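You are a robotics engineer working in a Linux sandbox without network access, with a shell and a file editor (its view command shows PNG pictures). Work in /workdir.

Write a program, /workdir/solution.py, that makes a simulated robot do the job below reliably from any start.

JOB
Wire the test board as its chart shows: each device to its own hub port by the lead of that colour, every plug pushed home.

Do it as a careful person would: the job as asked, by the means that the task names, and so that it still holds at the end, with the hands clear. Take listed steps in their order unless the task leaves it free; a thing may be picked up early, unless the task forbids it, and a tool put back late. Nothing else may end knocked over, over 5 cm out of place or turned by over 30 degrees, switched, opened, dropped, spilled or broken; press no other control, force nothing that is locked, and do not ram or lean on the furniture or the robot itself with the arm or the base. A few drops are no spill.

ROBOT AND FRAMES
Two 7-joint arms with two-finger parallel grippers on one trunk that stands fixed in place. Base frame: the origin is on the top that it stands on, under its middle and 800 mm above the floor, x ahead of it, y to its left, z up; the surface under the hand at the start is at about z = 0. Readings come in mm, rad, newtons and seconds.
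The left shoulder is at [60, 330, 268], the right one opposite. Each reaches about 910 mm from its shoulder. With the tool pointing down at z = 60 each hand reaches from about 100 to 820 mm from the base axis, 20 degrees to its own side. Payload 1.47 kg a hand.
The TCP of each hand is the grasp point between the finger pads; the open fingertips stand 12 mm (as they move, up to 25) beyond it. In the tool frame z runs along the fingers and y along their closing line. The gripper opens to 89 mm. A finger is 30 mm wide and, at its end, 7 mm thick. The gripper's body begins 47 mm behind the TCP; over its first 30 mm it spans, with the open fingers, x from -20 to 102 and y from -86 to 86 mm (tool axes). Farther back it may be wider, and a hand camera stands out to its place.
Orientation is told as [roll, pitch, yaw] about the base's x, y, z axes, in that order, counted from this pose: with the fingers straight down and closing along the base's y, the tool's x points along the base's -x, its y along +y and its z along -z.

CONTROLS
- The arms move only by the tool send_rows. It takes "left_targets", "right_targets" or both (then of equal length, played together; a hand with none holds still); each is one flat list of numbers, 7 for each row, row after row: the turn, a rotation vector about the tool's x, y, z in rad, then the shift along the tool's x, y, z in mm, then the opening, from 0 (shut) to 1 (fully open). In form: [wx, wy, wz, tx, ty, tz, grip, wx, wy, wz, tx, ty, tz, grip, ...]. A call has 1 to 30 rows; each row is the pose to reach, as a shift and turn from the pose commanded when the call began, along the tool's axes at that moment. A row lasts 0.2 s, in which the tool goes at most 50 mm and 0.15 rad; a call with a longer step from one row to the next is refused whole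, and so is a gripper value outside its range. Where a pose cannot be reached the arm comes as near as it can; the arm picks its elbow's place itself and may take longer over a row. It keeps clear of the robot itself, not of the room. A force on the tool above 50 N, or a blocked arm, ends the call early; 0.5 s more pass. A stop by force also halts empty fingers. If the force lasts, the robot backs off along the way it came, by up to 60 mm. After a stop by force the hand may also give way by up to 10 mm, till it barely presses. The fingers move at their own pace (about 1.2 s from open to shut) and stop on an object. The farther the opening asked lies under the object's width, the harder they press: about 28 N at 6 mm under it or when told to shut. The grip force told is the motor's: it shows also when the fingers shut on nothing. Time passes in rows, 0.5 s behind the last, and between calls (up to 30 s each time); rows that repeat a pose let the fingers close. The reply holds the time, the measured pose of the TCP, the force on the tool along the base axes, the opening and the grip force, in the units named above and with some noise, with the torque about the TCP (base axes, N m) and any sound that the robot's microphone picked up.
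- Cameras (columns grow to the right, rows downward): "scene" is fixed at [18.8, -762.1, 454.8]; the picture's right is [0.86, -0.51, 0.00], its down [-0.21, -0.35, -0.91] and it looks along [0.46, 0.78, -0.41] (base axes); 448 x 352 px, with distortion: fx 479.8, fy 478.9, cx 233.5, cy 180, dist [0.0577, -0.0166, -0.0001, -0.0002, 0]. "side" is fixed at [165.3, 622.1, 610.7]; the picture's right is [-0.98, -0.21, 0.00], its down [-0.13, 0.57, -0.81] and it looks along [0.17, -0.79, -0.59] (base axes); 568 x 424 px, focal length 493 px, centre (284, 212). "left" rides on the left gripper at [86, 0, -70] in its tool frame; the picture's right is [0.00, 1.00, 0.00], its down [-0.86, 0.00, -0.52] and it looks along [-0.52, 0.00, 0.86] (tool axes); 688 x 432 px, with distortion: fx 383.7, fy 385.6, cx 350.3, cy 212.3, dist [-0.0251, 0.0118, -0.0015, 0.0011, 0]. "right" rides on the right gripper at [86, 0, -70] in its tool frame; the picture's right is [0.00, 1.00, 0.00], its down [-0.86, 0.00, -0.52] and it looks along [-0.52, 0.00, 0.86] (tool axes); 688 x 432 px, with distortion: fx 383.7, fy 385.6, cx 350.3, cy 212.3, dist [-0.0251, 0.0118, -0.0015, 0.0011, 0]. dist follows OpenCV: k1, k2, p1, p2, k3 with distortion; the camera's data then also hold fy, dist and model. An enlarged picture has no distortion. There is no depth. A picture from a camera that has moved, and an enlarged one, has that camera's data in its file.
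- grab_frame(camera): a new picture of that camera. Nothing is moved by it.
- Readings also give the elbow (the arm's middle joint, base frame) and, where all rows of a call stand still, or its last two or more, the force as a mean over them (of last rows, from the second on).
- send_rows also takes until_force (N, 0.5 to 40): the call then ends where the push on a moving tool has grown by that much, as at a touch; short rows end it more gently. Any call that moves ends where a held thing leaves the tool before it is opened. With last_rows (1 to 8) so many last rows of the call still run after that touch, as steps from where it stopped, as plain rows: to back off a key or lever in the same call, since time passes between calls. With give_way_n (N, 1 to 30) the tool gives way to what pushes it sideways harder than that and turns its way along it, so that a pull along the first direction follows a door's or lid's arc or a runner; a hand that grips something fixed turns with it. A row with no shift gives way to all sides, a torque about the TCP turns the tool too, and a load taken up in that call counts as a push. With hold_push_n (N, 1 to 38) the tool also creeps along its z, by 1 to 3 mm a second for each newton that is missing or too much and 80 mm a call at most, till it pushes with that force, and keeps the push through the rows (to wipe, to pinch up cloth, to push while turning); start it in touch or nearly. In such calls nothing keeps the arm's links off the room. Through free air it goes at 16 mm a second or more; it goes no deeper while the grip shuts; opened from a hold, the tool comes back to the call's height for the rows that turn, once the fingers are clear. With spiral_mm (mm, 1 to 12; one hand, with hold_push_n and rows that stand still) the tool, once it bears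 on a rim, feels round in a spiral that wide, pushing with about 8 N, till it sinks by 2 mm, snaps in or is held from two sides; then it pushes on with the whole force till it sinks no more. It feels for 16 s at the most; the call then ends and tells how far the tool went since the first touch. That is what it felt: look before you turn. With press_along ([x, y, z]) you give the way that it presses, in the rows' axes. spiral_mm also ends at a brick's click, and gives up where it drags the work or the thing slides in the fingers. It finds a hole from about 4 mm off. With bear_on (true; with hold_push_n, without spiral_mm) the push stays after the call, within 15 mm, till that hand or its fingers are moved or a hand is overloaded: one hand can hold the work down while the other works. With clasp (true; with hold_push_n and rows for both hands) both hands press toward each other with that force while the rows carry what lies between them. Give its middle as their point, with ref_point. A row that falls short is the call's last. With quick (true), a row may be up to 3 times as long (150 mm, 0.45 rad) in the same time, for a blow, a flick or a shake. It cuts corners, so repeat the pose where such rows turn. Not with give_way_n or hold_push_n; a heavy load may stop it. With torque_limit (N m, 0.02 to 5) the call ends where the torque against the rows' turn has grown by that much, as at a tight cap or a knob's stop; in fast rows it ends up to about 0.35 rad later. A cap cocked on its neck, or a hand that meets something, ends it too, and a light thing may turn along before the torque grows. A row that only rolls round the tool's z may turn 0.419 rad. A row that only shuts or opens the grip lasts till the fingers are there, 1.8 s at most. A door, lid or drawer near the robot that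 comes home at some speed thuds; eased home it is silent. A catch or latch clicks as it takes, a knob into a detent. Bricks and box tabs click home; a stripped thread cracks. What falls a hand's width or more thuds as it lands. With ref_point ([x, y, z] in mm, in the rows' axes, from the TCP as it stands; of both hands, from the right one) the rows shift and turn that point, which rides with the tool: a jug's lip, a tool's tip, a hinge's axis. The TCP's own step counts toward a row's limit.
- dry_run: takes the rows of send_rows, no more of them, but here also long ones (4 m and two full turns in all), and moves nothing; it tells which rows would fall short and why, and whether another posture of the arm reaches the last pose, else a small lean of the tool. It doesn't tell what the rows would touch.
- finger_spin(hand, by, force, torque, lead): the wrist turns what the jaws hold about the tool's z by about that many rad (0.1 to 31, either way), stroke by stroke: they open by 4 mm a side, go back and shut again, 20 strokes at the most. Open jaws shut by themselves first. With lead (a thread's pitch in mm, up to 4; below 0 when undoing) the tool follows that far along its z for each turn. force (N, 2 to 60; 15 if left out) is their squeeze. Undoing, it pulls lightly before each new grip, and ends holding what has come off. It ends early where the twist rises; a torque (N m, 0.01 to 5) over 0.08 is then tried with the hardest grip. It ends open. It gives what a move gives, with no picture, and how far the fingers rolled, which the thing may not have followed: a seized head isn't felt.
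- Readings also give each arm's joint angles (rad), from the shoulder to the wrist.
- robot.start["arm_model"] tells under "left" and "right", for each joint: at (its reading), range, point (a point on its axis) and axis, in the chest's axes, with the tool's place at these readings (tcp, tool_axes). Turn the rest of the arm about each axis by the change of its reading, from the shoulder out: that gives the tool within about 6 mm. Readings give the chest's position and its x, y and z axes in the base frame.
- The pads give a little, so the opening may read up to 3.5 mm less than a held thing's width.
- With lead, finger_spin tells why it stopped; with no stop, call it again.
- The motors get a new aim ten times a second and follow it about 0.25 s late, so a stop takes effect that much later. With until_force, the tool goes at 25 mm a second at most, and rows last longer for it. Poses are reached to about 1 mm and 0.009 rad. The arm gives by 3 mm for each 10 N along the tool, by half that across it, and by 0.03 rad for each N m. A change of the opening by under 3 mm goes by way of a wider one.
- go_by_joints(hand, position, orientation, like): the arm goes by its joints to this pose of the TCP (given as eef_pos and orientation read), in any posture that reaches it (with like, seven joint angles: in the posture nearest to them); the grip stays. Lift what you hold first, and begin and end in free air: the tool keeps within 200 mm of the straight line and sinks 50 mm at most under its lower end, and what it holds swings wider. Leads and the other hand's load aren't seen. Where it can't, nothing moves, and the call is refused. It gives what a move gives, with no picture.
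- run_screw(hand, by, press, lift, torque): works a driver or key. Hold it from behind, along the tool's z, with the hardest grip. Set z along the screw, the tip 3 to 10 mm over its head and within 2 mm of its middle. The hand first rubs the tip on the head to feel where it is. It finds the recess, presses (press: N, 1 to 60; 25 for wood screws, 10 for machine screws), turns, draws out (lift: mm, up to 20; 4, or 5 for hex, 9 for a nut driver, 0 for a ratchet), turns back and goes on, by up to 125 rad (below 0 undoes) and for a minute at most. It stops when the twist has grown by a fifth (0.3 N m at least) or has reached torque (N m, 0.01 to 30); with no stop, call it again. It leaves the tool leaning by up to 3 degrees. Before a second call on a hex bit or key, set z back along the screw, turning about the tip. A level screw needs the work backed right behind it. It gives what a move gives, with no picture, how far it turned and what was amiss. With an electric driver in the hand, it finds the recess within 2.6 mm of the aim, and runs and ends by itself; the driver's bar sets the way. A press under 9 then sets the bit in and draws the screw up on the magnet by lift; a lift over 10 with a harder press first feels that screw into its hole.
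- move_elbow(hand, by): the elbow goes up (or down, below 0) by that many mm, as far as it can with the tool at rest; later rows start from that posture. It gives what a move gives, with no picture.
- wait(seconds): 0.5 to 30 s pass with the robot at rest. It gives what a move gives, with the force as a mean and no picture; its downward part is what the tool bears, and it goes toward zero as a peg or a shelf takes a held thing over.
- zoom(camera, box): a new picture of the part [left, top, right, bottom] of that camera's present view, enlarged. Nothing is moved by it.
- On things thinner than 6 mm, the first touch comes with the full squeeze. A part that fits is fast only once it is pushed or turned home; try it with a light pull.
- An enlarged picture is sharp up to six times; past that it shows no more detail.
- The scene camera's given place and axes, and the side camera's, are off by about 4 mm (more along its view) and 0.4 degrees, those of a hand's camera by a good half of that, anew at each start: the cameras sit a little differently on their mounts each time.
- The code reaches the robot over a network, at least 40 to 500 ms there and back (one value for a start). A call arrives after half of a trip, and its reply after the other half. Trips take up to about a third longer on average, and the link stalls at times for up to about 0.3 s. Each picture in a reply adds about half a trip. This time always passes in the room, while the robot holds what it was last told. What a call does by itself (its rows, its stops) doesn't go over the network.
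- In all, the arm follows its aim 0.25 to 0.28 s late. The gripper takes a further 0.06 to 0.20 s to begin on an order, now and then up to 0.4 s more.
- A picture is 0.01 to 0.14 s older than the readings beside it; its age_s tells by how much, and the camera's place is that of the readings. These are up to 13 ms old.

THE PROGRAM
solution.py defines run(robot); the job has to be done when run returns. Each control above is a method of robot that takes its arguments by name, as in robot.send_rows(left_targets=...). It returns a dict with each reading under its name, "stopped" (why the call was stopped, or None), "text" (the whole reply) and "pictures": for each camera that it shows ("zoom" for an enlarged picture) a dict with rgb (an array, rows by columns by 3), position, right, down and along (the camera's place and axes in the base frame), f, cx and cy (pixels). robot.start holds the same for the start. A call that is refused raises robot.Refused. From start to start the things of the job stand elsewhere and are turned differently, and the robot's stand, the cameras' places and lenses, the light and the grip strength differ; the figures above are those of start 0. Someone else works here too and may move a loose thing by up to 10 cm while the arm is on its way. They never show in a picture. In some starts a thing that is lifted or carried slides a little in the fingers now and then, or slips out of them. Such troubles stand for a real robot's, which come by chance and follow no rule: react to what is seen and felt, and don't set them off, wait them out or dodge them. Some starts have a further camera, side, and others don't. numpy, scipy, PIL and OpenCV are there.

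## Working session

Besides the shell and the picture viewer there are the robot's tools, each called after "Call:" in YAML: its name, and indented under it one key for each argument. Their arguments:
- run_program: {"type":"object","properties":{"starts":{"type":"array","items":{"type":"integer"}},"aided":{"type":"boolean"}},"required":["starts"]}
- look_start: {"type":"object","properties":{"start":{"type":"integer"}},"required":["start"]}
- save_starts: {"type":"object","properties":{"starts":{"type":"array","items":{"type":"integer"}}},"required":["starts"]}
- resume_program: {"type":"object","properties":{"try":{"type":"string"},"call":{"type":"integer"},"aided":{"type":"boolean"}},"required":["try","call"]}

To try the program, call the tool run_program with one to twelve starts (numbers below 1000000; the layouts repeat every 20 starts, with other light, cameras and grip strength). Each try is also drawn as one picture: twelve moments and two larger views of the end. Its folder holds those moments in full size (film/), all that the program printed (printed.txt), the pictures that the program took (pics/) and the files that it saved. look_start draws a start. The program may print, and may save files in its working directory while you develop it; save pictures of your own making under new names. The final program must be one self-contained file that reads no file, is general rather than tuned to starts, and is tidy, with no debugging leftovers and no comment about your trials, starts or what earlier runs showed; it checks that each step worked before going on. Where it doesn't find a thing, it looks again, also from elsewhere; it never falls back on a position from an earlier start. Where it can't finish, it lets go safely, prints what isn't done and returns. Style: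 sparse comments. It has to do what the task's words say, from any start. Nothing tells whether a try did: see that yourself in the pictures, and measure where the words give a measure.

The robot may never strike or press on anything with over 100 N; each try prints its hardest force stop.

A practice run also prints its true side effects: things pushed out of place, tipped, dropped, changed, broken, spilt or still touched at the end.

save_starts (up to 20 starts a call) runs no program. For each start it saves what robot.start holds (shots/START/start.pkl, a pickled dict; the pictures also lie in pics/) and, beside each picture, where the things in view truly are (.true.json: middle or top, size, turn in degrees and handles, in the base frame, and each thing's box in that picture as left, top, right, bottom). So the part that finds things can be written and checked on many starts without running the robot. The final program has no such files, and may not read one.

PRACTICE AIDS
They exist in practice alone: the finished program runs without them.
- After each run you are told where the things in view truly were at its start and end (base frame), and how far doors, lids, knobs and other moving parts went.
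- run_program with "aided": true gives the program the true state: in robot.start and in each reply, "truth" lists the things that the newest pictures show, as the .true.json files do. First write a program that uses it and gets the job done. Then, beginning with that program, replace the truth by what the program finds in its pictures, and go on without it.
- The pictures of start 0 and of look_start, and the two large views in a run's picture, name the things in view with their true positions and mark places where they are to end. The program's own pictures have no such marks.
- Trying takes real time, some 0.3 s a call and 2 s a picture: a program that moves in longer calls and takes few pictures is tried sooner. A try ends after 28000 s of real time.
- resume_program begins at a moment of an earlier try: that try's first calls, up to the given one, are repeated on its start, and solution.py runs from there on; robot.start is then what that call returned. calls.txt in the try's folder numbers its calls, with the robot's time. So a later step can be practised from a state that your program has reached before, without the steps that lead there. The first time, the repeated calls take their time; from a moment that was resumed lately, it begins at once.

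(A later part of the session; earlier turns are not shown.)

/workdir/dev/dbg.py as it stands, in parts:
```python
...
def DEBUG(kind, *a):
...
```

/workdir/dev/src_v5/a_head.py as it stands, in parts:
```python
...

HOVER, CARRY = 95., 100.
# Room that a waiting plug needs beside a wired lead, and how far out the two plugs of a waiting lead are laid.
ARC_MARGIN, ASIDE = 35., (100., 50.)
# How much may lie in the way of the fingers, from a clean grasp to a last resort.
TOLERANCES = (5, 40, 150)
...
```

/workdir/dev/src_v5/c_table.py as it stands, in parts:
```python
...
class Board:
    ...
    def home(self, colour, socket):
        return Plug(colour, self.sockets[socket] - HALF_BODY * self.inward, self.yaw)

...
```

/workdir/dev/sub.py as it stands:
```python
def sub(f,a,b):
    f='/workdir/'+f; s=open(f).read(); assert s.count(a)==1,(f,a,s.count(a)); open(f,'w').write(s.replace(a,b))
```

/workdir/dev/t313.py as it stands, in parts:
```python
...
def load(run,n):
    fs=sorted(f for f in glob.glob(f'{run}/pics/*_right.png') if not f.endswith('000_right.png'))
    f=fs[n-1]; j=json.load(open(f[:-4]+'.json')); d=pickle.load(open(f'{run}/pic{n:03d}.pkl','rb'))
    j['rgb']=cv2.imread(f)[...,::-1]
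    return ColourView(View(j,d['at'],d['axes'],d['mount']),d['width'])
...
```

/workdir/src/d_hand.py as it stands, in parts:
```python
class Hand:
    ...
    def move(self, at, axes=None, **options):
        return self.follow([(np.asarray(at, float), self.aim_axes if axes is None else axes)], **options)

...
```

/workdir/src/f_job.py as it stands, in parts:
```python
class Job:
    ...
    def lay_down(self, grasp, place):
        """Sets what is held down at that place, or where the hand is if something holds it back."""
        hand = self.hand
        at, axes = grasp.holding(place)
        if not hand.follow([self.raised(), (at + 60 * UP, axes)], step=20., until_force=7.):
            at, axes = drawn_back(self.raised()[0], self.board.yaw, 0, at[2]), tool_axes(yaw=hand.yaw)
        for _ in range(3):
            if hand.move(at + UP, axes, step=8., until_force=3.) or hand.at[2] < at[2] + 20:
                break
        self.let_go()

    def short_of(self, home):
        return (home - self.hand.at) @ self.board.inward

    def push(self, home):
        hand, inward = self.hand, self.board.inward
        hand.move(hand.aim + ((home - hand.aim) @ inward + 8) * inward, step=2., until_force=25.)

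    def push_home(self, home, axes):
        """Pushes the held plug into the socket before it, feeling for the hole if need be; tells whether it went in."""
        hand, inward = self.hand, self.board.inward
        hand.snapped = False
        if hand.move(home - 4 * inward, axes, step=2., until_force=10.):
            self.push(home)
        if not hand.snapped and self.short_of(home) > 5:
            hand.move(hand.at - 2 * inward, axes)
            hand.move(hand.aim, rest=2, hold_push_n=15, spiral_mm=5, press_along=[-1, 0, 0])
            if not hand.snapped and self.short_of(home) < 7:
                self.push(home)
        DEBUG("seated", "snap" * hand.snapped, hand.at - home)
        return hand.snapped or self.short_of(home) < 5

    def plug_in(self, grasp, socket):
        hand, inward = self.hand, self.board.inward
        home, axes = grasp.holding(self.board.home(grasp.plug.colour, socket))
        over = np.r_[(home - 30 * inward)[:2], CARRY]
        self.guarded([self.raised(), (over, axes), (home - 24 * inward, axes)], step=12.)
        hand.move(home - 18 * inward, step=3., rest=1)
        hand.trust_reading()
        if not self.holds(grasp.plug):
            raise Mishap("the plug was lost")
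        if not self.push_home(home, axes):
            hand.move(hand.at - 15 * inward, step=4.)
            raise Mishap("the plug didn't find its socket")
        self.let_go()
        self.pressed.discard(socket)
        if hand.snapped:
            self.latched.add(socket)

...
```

```bash
cd /workdir; sed -n '/LATCHED/,$p' runs/024_start317/log.txt | grep -v 'seat? [ryg]' | cut -c1-200 | head -80
```

```text
LATCHED {5, 7}
take Plug [ 432.65 -284.97   64.05] -0.0 -7.0 23.0
   mv 214.1 r [ 432.7 -285.   159.1] rpy [0. 0. 0.] err [-1.6 -0.8  0.1] [ 0.  2. -1.] F [-0.4 -0.4 -0.3] w 22.6  
   pic 16 None [ 0.68 -0.27 -0.55  2.49 -0.18  0.89 -2.88] cpu 23.2
close b 0.00 [0 0 1] -117 -> b 0.86 [0 0 1] -117
   mv 215.3 r [ 432.9 -285.2  114.1] rpy [0. 0. 0.] err [-0.7 -0.6 -0.6] [ 0.  3. -3.] F [-0.1 -0.3 -0.4] w 22.6  
   mv 217.5 r [ 432.9 -285.2   76.1] rpy [0. 0. 0.] err [1.2 0.9 0.7] [ 0.  2. -1.] F [-1.1  1.1  0.4] w 22.6 {'until_force': 3.0} 
   mv 218.9 r [ 432.9 -285.2   64.1] rpy [0. 0. 0.] err [0.5 0.  0. ] [ 0.  2. -1.] F [-0.7  0.4  0.5] w 22.6 {'until_force': 3.0} 
   mv 220.3 r [ 433.2 -285.2   64.1] rpy [0. 0. 0.] err [0.1 0.1 0. ] [ 0.  1. -1.] F [0.1 1.  0.4] w 14.0  
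   mv 221.3 r [ 432.9 -285.1   64.1] rpy [0. 0. 0.] err [ 0.4 -0.   0. ] [ 0. -0. -2.] F [-1.4  0.3 -0.4] w 14.0  
   mv 222.3 r [ 432.5 -285.1   64.1] rpy [0. 0. 0.] err [ 0.7  0.1 -0.1] [-0. -2.  1.] F [ 3.2 -0.2 -1.3] w 14.0  
   mv 223.2 r [ 432.1 -285.1   64.1] rpy [0. 0. 0.] err [ 1.1  0.1 -0.1] [-0. -2.  1.] F [ 2.2 -0.2  0.3] w 14.0  
   mv 224.2 r [ 431.7 -285.1   64.1] rpy [ 0.   -0.01  0.  ] err [ 1.3 -0.  -0.3] [-2. -8. -2.] F [6.4 1.8 0. ] w 14.0  
   mv 225.2 r [ 431.3 -285.1   64.1] rpy [ 0.   -0.01  0.  ] err [ 1.7 -0.  -0.3] [-2. -8. -2.] F [5.9 0.9 0.5] w 14.0  
   mv 226.2 r [ 430.9 -285.1   64.1] rpy [ 0.   -0.01 -0.  ] err [ 2.1  0.1 -0.2] [ 0. -6.  2.] F [ 6.6 -0.2 -0.6] w 14.0  
   mv 227.2 r [ 430.5 -285.1   64.1] rpy [ 0.   -0.01 -0.  ] err [ 2.4  0.2 -0.2] [ 0. -8.  1.] F [ 9.   0.1 -0.6] w 14.0  
   mv 228.1 r [ 430.1 -285.1   64.1] rpy [ 0.   -0.01 -0.  ] err [ 2.8  0.2 -0.2] [ 0. -8.  1.] F [ 9.4  0.3 -0.2] w 14.0  
   mv 229.1 r [ 429.7 -285.1   64.1] rpy [ 0.   -0.01 -0.  ] err [ 2.6 -0.  -0.4] [  0. -11.   4.] F [ 9.1 -0.6  0.6] w 14.0  
   mv 230.1 r [ 429.3 -285.1   64.1] rpy [ 0.   -0.01 -0.  ] err [ 3.  -0.  -0.4] [  0. -11.   4.] F [ 8.5 -0.2  0.1] w 14.0  
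   mv 231.1 r [ 428.9 -285.1   64.1] rpy [ 0.   -0.01 -0.  ] err [ 3.4 -0.  -0.4] [  0. -11.   4.] F [ 8.7  0.3 -0.5] w 14.0  
   mv 232.1 r [ 428.5 -285.1   64.1] rpy [ 0.   -0.01 -0.  ] err [ 3.8 -0.  -0.4] [  0. -11.   4.] F [ 8.4 -0.3  0.4] w 14.0  
   mv 233.1 r [ 428.1 -285.1   64.1] rpy [ 0.   -0.01 -0.  ] err [ 3.   0.1 -0.1] [ 0. -8.  4.] F [ 8.9 -0.1 -0.7] w 14.0  
   mv 234.0 r [ 427.7 -285.1   64.1] rpy [ 0.   -0.01  0.  ] err [ 3.3 -0.  -0.2] [ -2. -10.   0.] F [8.4 0.5 0.1] w 14.0  
   mv 235.0 r [ 427.3 -285.1   64.1] rpy [ 0.   -0.01 -0.  ] err [ 3.3  0.1 -0.2] [  0. -12.   3.] F [ 8.9  0.  -0.1] w 14.0  
   mv 236.0 r [ 426.9 -285.1   64.1] rpy [ 0.   -0.01 -0.  ] err [ 3.4 -0.2 -0.3] [  0. -12.   3.] F [ 8.8 -0.5 -0.3] w 14.0  
   mv 237.0 r [ 426.5 -285.1   64.1] rpy [ 0.   -0.01 -0.  ] err [ 3.1 -0.  -0.2] [  0. -12.   3.] F [ 9.3 -0.8  0.8] w 14.0  
   mv 238.0 r [ 426.1 -285.1   64.1] rpy [ 0.   -0.01 -0.  ] err [ 3.  -0.  -0.2] [  0. -12.   3.] F [ 9.9 -1.3 -0.2] w 14.0  
   mv 239.0 r [ 425.7 -285.1   64.1] rpy [ 0. -0. -0.] err [-0.5  0.2 -0.1] [ 0. -5.  3.] F [ 0.2 -0.1  0.6] w 14.0  ['heard: pop']
   mv 239.8 r [ 425.2 -284.9   64. ] rpy [-0. -0. -0.] err [-0.3  0.   0.1] [ 2. -2.  1.] F [-0.4 -1.   0.3] w 14.0  
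   mv 240.9 r [ 425.  -284.9   64. ] rpy [-0. -0. -0.] err [-0.1  0.  -0. ] [ 1. -1.  1.] F [-0.1  0.2  0.6] w 24.0  
   mv 242.5 r [ 419.  -284.9  134. ] rpy [ 0.   -0.01 -0.  ] err [-1.  -1.   0.2] [-1. -2.  0.] F [-0.2  1.4  0.9] w 24.0  
   pic 17 None [ 0.66 -0.26 -0.53  2.57 -0.19  0.8  -2.87] cpu 23.4
TRUTH popped [([421.0, -290.0, 7.0], 177.0), ([439.0, -117.0, 40.0], -90.0)]
   mv 244.9 r [ 279.7 -230.   370. ] rpy [ 0.    0.27 -0.  ] err [1.5 1.4 0.7] [-0. -3.  1.] F [ 0.2  0.5 -0.2] w 88.7  
   pic 18 None [ 0.76 -0.59 -0.28  2.11 -0.02  1.83 -2.61] cpu 23.4
   mv 246.6 r [219.9 -59.9 370. ] rpy [ 0.    0.15 -0.  ] err [1.3 0.6 1.1] [-2.  5.  2.] F [-0.5 -0.5 -0.5] w 88.7  
   pic 19 None [ 0.87 -0.46  0.05  2.06  0.14  1.64 -2.23] cpu 23.5
   mv 248.4 r [280.1 110.  370. ] rpy [-0.    0.27 -0.  ] err [ 0.9  0.8 -1.1] [3. 2. 1.] F [-0.1 -0.5 -0.3] w 88.7  
   pic 20 None [ 0.9   0.2   0.11  1.39  0.21  1.7  -2.12] cpu 23.6
seat? blue 5 0.83 [-1.37 -0.37  1.62]
seat? blue 7 0.82 [-17.86  -5.27 -32.5 ]
table 20 r 0.87 [ 0 -1  0] 1@[408.  97.] | r 0.77 [0 0 0] 1@[420.  34.] | y 0.88 [ 0 -1  0] -1@[ 354. -385.] | y 0.82 [0 0 0] 0@[ 274. -133.] | g 0.70 [0 0 0] -0@[275.  68.] | g 0.61 [1 0 0] 2@[259. 1
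LATCHED set() [5]
take Plug [ 432.53 -117.16   63.92] -0.0 -7.0 23.0
   mv 255.9 r [ 432.5 -117.2  158.9] rpy [-0.  0.  0.] err [-0.   0.9 -0.3] [ 2.  2. -3.] F [ 0.7  0.2 -0.4] w 23.4  
   pic 21 None [ 0.63 -0.04 -0.1   2.3  -0.01  0.89 -2.62] cpu 28.2
close b 0.00 [0 0 0] -0 -> b 0.83 [0 0 0] 0
   mv 256.9 r [ 432.7 -117.2  113.9] rpy [ 0.   -0.   -0.01] err [-0.9  0.6 -0.4] [-3. -2.  6.] F [0.6 0.  0.7] w 23.4  
   mv 259.1 r [ 432.7 -117.2   75.9] rpy [ 0. -0.  0.] err [ 0.7 -1.4  0.9] [-2. -2. -5.] F [ 0.1  0.1 -0.5] w 23.4 {'until_force': 3.0} 
   mv 260.5 r [ 432.7 -117.2   63.9] rpy [ 0.   -0.   -0.01] err [-1.2 -0.1 -0.1] [-2. -2.  5.] F [-0.2  0.  -0.8] w 23.4 {'until_force': 3.0} 
   mv 261.7 r [ 432.1 -117.2   63.9] rpy [-0.01  0.   -0.01] err [-0.7  0.1 -0.3] [8. 1. 1.] F [-0.9 -0.2 -0.3] w 14.0  
   mv 263.0 r [ 439.6 -117.2   63.7] rpy [-0.01  0.01  0.  ] err [-7.8 -0.   0.1] [ 2. 14. -4.] F [-18.   -1.5   8.9] w 14.0 {'until_force': 25.0} 
pressed 5 [ 0.15 -0.04  0.2 ]
   mv 263.8 r [ 431.8 -117.2   63.8] rpy [ 0.    0.01 -0.  ] err [-0.2  0.  -0.3] [-3.  5. -2.] F [-1.9  0.   1.2] w 14.0  
   mv 265.0 r [ 431.7 -117.2   63.6] rpy [ 0.    0.01 -0.  ] err [ 0.9 -0.1 -0.4] [-1.  3. -1.] F [ 0.5  0.6 -0.5] w 24.1  
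   mv 266.6 r [ 426.2 -117.2  133.5] rpy [ 0.  0. -0.] err [-1.  -0.4 -0.4] [-1. -1. -1.] F [0.3 0.  0.2] w 24.1  
SNAP 5 False
   pic 22 None [ 0.61 -0.02 -0.08  2.36  0.    0.81 -2.62] cpu 28.3
TRUTH pressed [([421.0, -290.0, 7.0], 178.0), ([439.0, -117.0, 40.0], -90.0)]
   mv 268.9 r [ 279.7 -230.   370. ] rpy [ 0.    0.27 -0.01] err [-0.   2.3 -0.4] [-1. -1.  4.] F [-0.4  0.7 -0.5] w 88.7  
   pic 23 None [ 0.63 -0.58 -0.2   2.12  0.02  1.83 -2.66] cpu 28.4
   mv 270.8 r [219.9 -59.9 370. ] rpy [-0.    0.15 -0.01] err [-1.7  3.1  0.5] [2. 2. 4.] F [-0.1 -0.4  0. ] w 88.7  
   pic 24 None [ 0.75 -0.47  0.15  2.06  0.18  1.65 -2.25] cpu 28.5
   mv 272.9 r [280.1 110.  370. ] rpy [0.   0.26 0.  ] err [-1.   0.7  0.8] [ 1. -7. -3.] F [ 0.3 -0.5 -0.6] w 88.7  
   pic 25 None [ 0.79  0.19  0.24  1.4   0.18  1.7  -2.11] cpu 28.6
seat? blue 5 0.84 [-0.38 -0.24  1.12]
seat? blue 7 0.82 [-17.9   -6.14 -33.  ]
table 25 r 0.90 [ 0 -1  0] 0@[420.  34.] | r 0.87 [ 0 -1  0] 1@[408.  96.] | y 0.88 [ 1 -1  0] -1@[ 354. -385.] | y 0.83 [0 0 0] -0@[ 274. -134.] | g 0.70 [0 0 0] -0@[275.  68.] | g 0.63 [1 0 0] 0@[25
LATCHED {5}
take Plug [ 432.91 -117.16   63.92] -0.0 -7.0 23.0
   mv 279.6 r [ 432.9 -117.2  158.9] rpy [-0.  0. -0.] err [ 0.7 -0.7 -0.1] [2. 0. 1.] F [-0.2  1.2  0.1] w 23.4  
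   pic 26 None [ 0.52 -0.04  0.    2.3  -0.    0.89 -2.62] cpu 32.4
close b 0.00 [0 0 0] -0 -> b 0.83 [0 0 0] 0
   mv 280.6 r [ 432.9 -117.3  113.9] rpy [-0.  0. -0.] err [1.1 0.6 1.1] [2. 0. 3.] F [-0.3  0.2  0.4] w 23.4  
   mv 282.8 r [ 432.9 -117.3   75.9] rpy [-0.  0. -0.] err [-0.6 -1.4 -1. ] [2. 0. 3.] F [0.3 0.1 0.5] w 23.4 {'until_force': 3.0} 
   mv 284.0 r [ 432.9 -117.3   63.9] rpy [0. 0. 0.] err [-0.4 -1.  -1. ] [-3.  0. -5.] F [-0.6  0.7  0.1] w 23.4 {'until_force': 3.0} 
   mv 285.4 r [ 432.7 -117.8   63.4] rpy [0.01 0.   0.01] err [0.7 0.2 0.8] [-3.  0. -4.] F [ 0.3  2.6 -0.1] w 14.1  
   mv 286.4 r [ 433.  -117.6   64.2] rpy [0.01 0.   0.01] err [ 0.4 -0.   0. ] [ 0.  0. -0.] F [0.  2.9 0.2] w 14.1  
   mv 287.3 r [ 432.6 -117.6   64.2] rpy [ 0.01 -0.    0.  ] err [ 0.8 -0.  -0.1] [ 0. -2.  1.] F [2.  1.2 0.2] w 14.1  
   mv 288.3 r [ 432.2 -117.6   64.2] rpy [ 0.01 -0.    0.  ] err [ 1.2 -0.  -0.1] [ 0. -1.  0.] F [2.6 1.  0. ] w 14.1  
```

```bash
cd /workdir; python3 - <<'E'
import glob,pickle,re,collections
C=collections.Counter()
for d in sorted(glob.glob('runs/01[0-8]_*')):
    try: L=open(d+'/log.txt').read().splitlines()
    except: continue
    for i,l in enumerate(L):
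        if l.startswith('seated') and 'snap' in l:
            prev=L[i-1]
            kind='spiral' if 'spiral_mm' in prev else re.search(r"until_force': ([\d.]+)",prev)[1] if 'until_force' in prev else '?'
            y=float(re.search(r'\[ *(-?[\d.]+) +(-?[\d.]+)',prev)[2])
            ns=[int(m.split()[1]) for m in L[i:] if m.startswith('   pic')][:3]
            for n in ns:
                t=pickle.load(open(d+'/pic%03d.pkl'%n,'rb')).get('truth') or []
                c=[th['centre'] for th in t if th['name'].endswith('plug') and abs(th['centre'][1]-y)<8 and th['centre'][2]>33]
                if c: C[kind,c[0][0]]+=1; break
for k in sorted(C): print(k,C[k])
E
sed -n '/LATCHED {5}/,$p' runs/024_start317/log.txt | grep -v 'seat? [ryg]' | cut -c1-150 | sed -n '12,40p'
```

```text
('25.0', 438.0) 39
('25.0', 439.0) 258
('spiral', 438.0) 38
('spiral', 439.0) 9
   mv 288.3 r [ 432.2 -117.6   64.2] rpy [ 0.01 -0.    0.  ] err [ 1.2 -0.  -0.1] [ 0. -1.  0.] F [2.6 1.  0. ] w 14.1  
   mv 289.3 r [ 431.8 -117.6   64.2] rpy [ 0.01 -0.    0.  ] err [ 1.6 -0.  -0.1] [ 0. -1.  0.] F [ 2.2  2.3 -0.1] w 14.1  
   mv 290.3 r [ 431.4 -117.6   64.2] rpy [ 0.01 -0.    0.  ] err [ 1.9  0.1 -0.1] [ 0. -3.  1.] F [3.4 1.2 0.1] w 14.1  
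   mv 291.3 r [ 431.  -117.6   64.2] rpy [ 0.01 -0.    0.  ] err [ 2.3  0.1 -0.1] [ 0. -3.  1.] F [4.3 1.1 0. ] w 14.1  
   mv 292.2 r [ 430.6 -117.6   64.2] rpy [ 0.01 -0.01  0.  ] err [ 2.7  0.1 -0.1] [ 0. -4.  2.] F [6.6 0.6 0. ] w 14.1  
   mv 293.2 r [ 430.2 -117.6   64.2] rpy [ 0.01 -0.01  0.  ] err [ 3.1  0.1 -0.1] [ 0. -4.  2.] F [ 6.9  1.2 -0.3] w 14.1  
   mv 294.2 r [ 429.8 -117.6   64.2] rpy [ 0.01 -0.01  0.  ] err [ 3.4  0.1 -0.2] [-2. -6.  2.] F [ 8.7  0.3 -0.3] w 14.1  
   mv 295.2 r [ 429.4 -117.6   64.2] rpy [ 0.01 -0.01  0.  ] err [ 3.6 -0.1 -0.2] [-2. -6.  0.] F [9.8 4.  0.7] w 14.1  
   mv 296.3 r [ 429.  -117.6   64.2] rpy [ 0.01 -0.01  0.  ] err [ 3.3  0.1 -0.2] [-2. -6.  2.] F [7.9 1.9 1.3] w 14.1  
   mv 297.3 r [ 428.6 -117.6   64.2] rpy [ 0.01 -0.01  0.  ] err [ 3.6  0.1 -0.2] [-2. -6.  2.] F [ 9.1  1.3 -0.5] w 14.1  
   mv 298.3 r [ 428.2 -117.6   64.2] rpy [ 0.01 -0.01  0.  ] err [ 2.8 -0.  -0.3] [-2. -6.  0.] F [8.6 2.3 0.2] w 14.1  
   mv 299.2 r [ 427.8 -117.6   64.2] rpy [ 0.01 -0.01  0.  ] err [ 3.2 -0.  -0.3] [-2. -6.  0.] F [ 9.9  3.2 -0.1] w 14.1  
   mv 300.2 r [ 427.4 -117.6   64.2] rpy [ 0.01 -0.01  0.  ] err [ 3.6 -0.  -0.3] [-2. -6.  0.] F [9.5 2.6 0.8] w 14.1  
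   mv 301.2 r [ 427.  -117.6   64.2] rpy [ 0.01 -0.01  0.  ] err [ 4.  -0.  -0.3] [-2. -6.  0.] F [8.8 2.8 0.1] w 14.1  
   mv 302.2 r [ 426.6 -117.6   64.2] rpy [ 0.01 -0.01  0.  ] err [ 3.2 -0.1 -0.2] [-2. -6.  0.] F [8.5 4.2 0.1] w 14.1  
   mv 303.2 r [ 426.2 -117.6   64.2] rpy [ 0.01 -0.01  0.  ] err [ 3.6 -0.1 -0.2] [-2. -6.  0.] F [8.7 3.5 0.1] w 14.1  
   mv 304.2 r [ 425.8 -117.6   64.2] rpy [ 0.01 -0.01  0.  ] err [ 4.  -0.1 -0.2] [-2. -6.  0.] F [8.9 3.6 0.5] w 14.1  
   mv 305.2 r [ 425.4 -117.6   64.2] rpy [ 0.01 -0.01  0.  ] err [ 4.4 -0.1 -0.2] [-2. -6.  0.] F [ 9.7  2.5 -0.2] w 14.1  
   mv 306.2 r [ 425.  -117.6   64.2] rpy [0.01 0.   0.01] err [-0.5 -0.1 -0.1] [-0.  2. -1.] F [0.  1.8 0.3] w 14.1  ['heard: pop']
   mv 307.0 r [ 424.5 -117.7   64.1] rpy [0.01 0.   0.01] err [0. 0. 0.] [-0.  1. -0.] F [-0.2  2.4  1.5] w 14.1  
   mv 308.2 r [ 424.5 -117.7   64.1] rpy [0.01 0.   0.01] err [-0.2 -0.7 -0.3] [-0.  0. -0.] F [-0.1  0.4  0. ] w 24.0  
   mv 309.8 r [ 424.4 -118.   134. ] rpy [ 0.01 -0.    0.01] err [ 0.1 -0.   0.5] [-0. -2. -0.] F [-0.4 -0.1  0.2] w 24.0  
   pic 27 None [ 0.5  -0.03  0.03  2.37  0.01  0.8  -2.63] cpu 32.6
TRUTH popped [([421.0, -290.0, 7.0], 96.0), ([424.0, -128.0, 8.0], 18.0)]
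   mv 312.1 r [ 279.7 -230.   370. ] rpy [ 0.    0.27 -0.  ] err [0.2 1.7 0.2] [-2.  1.  1.] F [-0.2 -0.7 -0.5] w 88.3  
   pic 28 None [ 0.5  -0.56 -0.11  2.12  0.05  1.84 -2.72] cpu 32.6
   mv 313.9 r [219.9 -59.9 370. ] rpy [-0.01  0.15 -0.  ] err [-2.  -0.3  0.2] [5. 0. 3.] F [0.6 0.2 0.4] w 88.3  
   pic 29 None [ 0.62 -0.49  0.24  2.06  0.22  1.66 -2.31] cpu 32.7
   mv 316.0 r [280.1 110.  370. ] rpy [ 0.    0.27 -0.  ] err [ 0.8 -0.4 -2.5] [-0.  2.  1.] F [ 0.6  0.3 -0.1] w 88.3  
```

```bash
cd /workdir; python3 - <<'E'
exec(open('/workdir/dev/sub.py').read())
s=open('/workdir/src/f_job.py').read()
a=s.index('    def short_of(self, home):'); b=s.index('    def plug_in(')
s=s[:a]+'''    def short_of(self, home):
        return (home - self.hand.at) @ self.board.inward

    def entered(self, home):
        return self.hand.snapped or self.short_of(home) < 5

    def push(self, home):
        hand, inward = self.hand, self.board.inward
        hand.move(hand.aim + ((home - hand.aim) @ inward + OVERTRAVEL) * inward, step=2., until_force=25.)

    def push_home(self, home, axes):
        """Pushes the held plug into the socket before it, feeling for the hole if need be; tells whether it went in."""
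        hand, inward = self.hand, self.board.inward
        hand.snapped = False
        if hand.move(home - 4 * inward, axes, step=2., until_force=10.) or self.entered(home):
            self.push(home)
        if not self.entered(home):
            hand.move(hand.at - 2 * inward, axes)
            hand.move(hand.aim, rest=2, hold_push_n=15, spiral_mm=5, press_along=[-1, 0, 0])
            if hand.snapped or self.short_of(home) < 7:
                self.push(home)
        DEBUG("seated", "snap" * hand.snapped, hand.at - home)
        return self.entered(home)

'''+s[b:]
open('/workdir/src/f_job.py','w').write(s)
sub('src/f_job.py','''until_force=7.):
''','''until_force=7.):
            self.latched.clear()
''')
sub('src/a_head.py','''HOVER, CARRY = 95., 100.
''','''HOVER, CARRY = 95., 100.
# The arm is springy, so a push aims this far beyond home.
OVERTRAVEL = 11.
''')
E
python3 dev/build.py dev; diff -r src dev/src_v5
```

```text
1295 lines
diff -r src/a_head.py dev/src_v5/a_head.py
43,44d42
< # The arm is springy, so a push aims this far beyond home.
< OVERTRAVEL = 11.
diff -r src/d_hand.py dev/src_v5/d_hand.py
9c9
<         self.mount, self.snapped, self.popped = np.zeros(6), False, False
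---
>         self.mount, self.sounds = np.zeros(6), ""
39,45d38
<     def listen(self, reply):
<         """Notes whether a plug was heard to snap in or to pop out."""
<         sounds = "".join(line for line in reply["text"].splitlines() if line.startswith("heard"))
<         self.snapped |= "snap" in sounds
<         self.popped |= "pop" in sounds
<         return reply
< 
66,67c59
<         reply = self.listen(self.robot.dry_run(**self.targets(self.steps(path, 100., .3)[-30:])))
<         return "fall short" not in reply["text"]
---
>         return "fall short" not in self.robot.dry_run(**self.targets(self.steps(path, 100., .3)[-30:]))["text"]
76c68
<             self.reading = self.listen(self.robot.send_rows(**self.targets(rows), **options))
---
>             self.reading = self.robot.send_rows(**self.targets(rows), **options)
77a70
>             self.sounds += "".join(line for line in self.reading["text"].splitlines() if line.startswith("heard"))
94,95c87,88
<             self.reading = self.listen(self.robot.go_by_joints(hand=self.side, position=self.at.tolist(), like=joints,
<                                                                orientation=self.reading[self.side + "_orientation"]))
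---
>             self.reading = self.robot.go_by_joints(hand=self.side, position=self.at.tolist(), like=joints,
>                                                    orientation=self.reading[self.side + "_orientation"])
102c95
<         reply = self.listen(self.robot.grab_frame(camera=self.side))
---
>         reply = self.robot.grab_frame(camera=self.side)
diff -r src/f_job.py dev/src_v5/f_job.py
59,62d58
<         # A plug that has popped may stand out too little to be seen, so all of them are in doubt.
<         if hand.popped:
<             self.latched.clear()
<             hand.popped = False
155d150
<             self.latched.clear()
165,167d159
<     def entered(self, home):
<         return self.hand.snapped or self.short_of(home) < 5
< 
170c162
<         hand.move(hand.aim + ((home - hand.aim) @ inward + OVERTRAVEL) * inward, step=2., until_force=25.)
---
>         hand.move(hand.aim + ((home - hand.aim) @ inward + 8) * inward, step=2., until_force=25.)
175,176c167,168
<         hand.snapped = False
<         if hand.move(home - 4 * inward, axes, step=2., until_force=10.) or self.entered(home):
---
>         hand.sounds = ""
>         if hand.move(home - 4 * inward, axes, step=2., until_force=10.):
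178c170
<         if not self.entered(home):
---
>         if "snap" not in hand.sounds and self.short_of(home) > 5:
181c173
<             if hand.snapped or self.short_of(home) < 7:
---
>             if "snap" not in hand.sounds and self.short_of(home) < 7:
183,184c175,176
<         DEBUG("seated", "snap" * hand.snapped, hand.at - home)
<         return self.entered(home)
---
>         DEBUG("seated", hand.sounds, hand.at - home)
>         return "snap" in hand.sounds or self.short_of(home) < 5
200c192
<         if hand.snapped:
---
>         if "snap" in hand.sounds:
```

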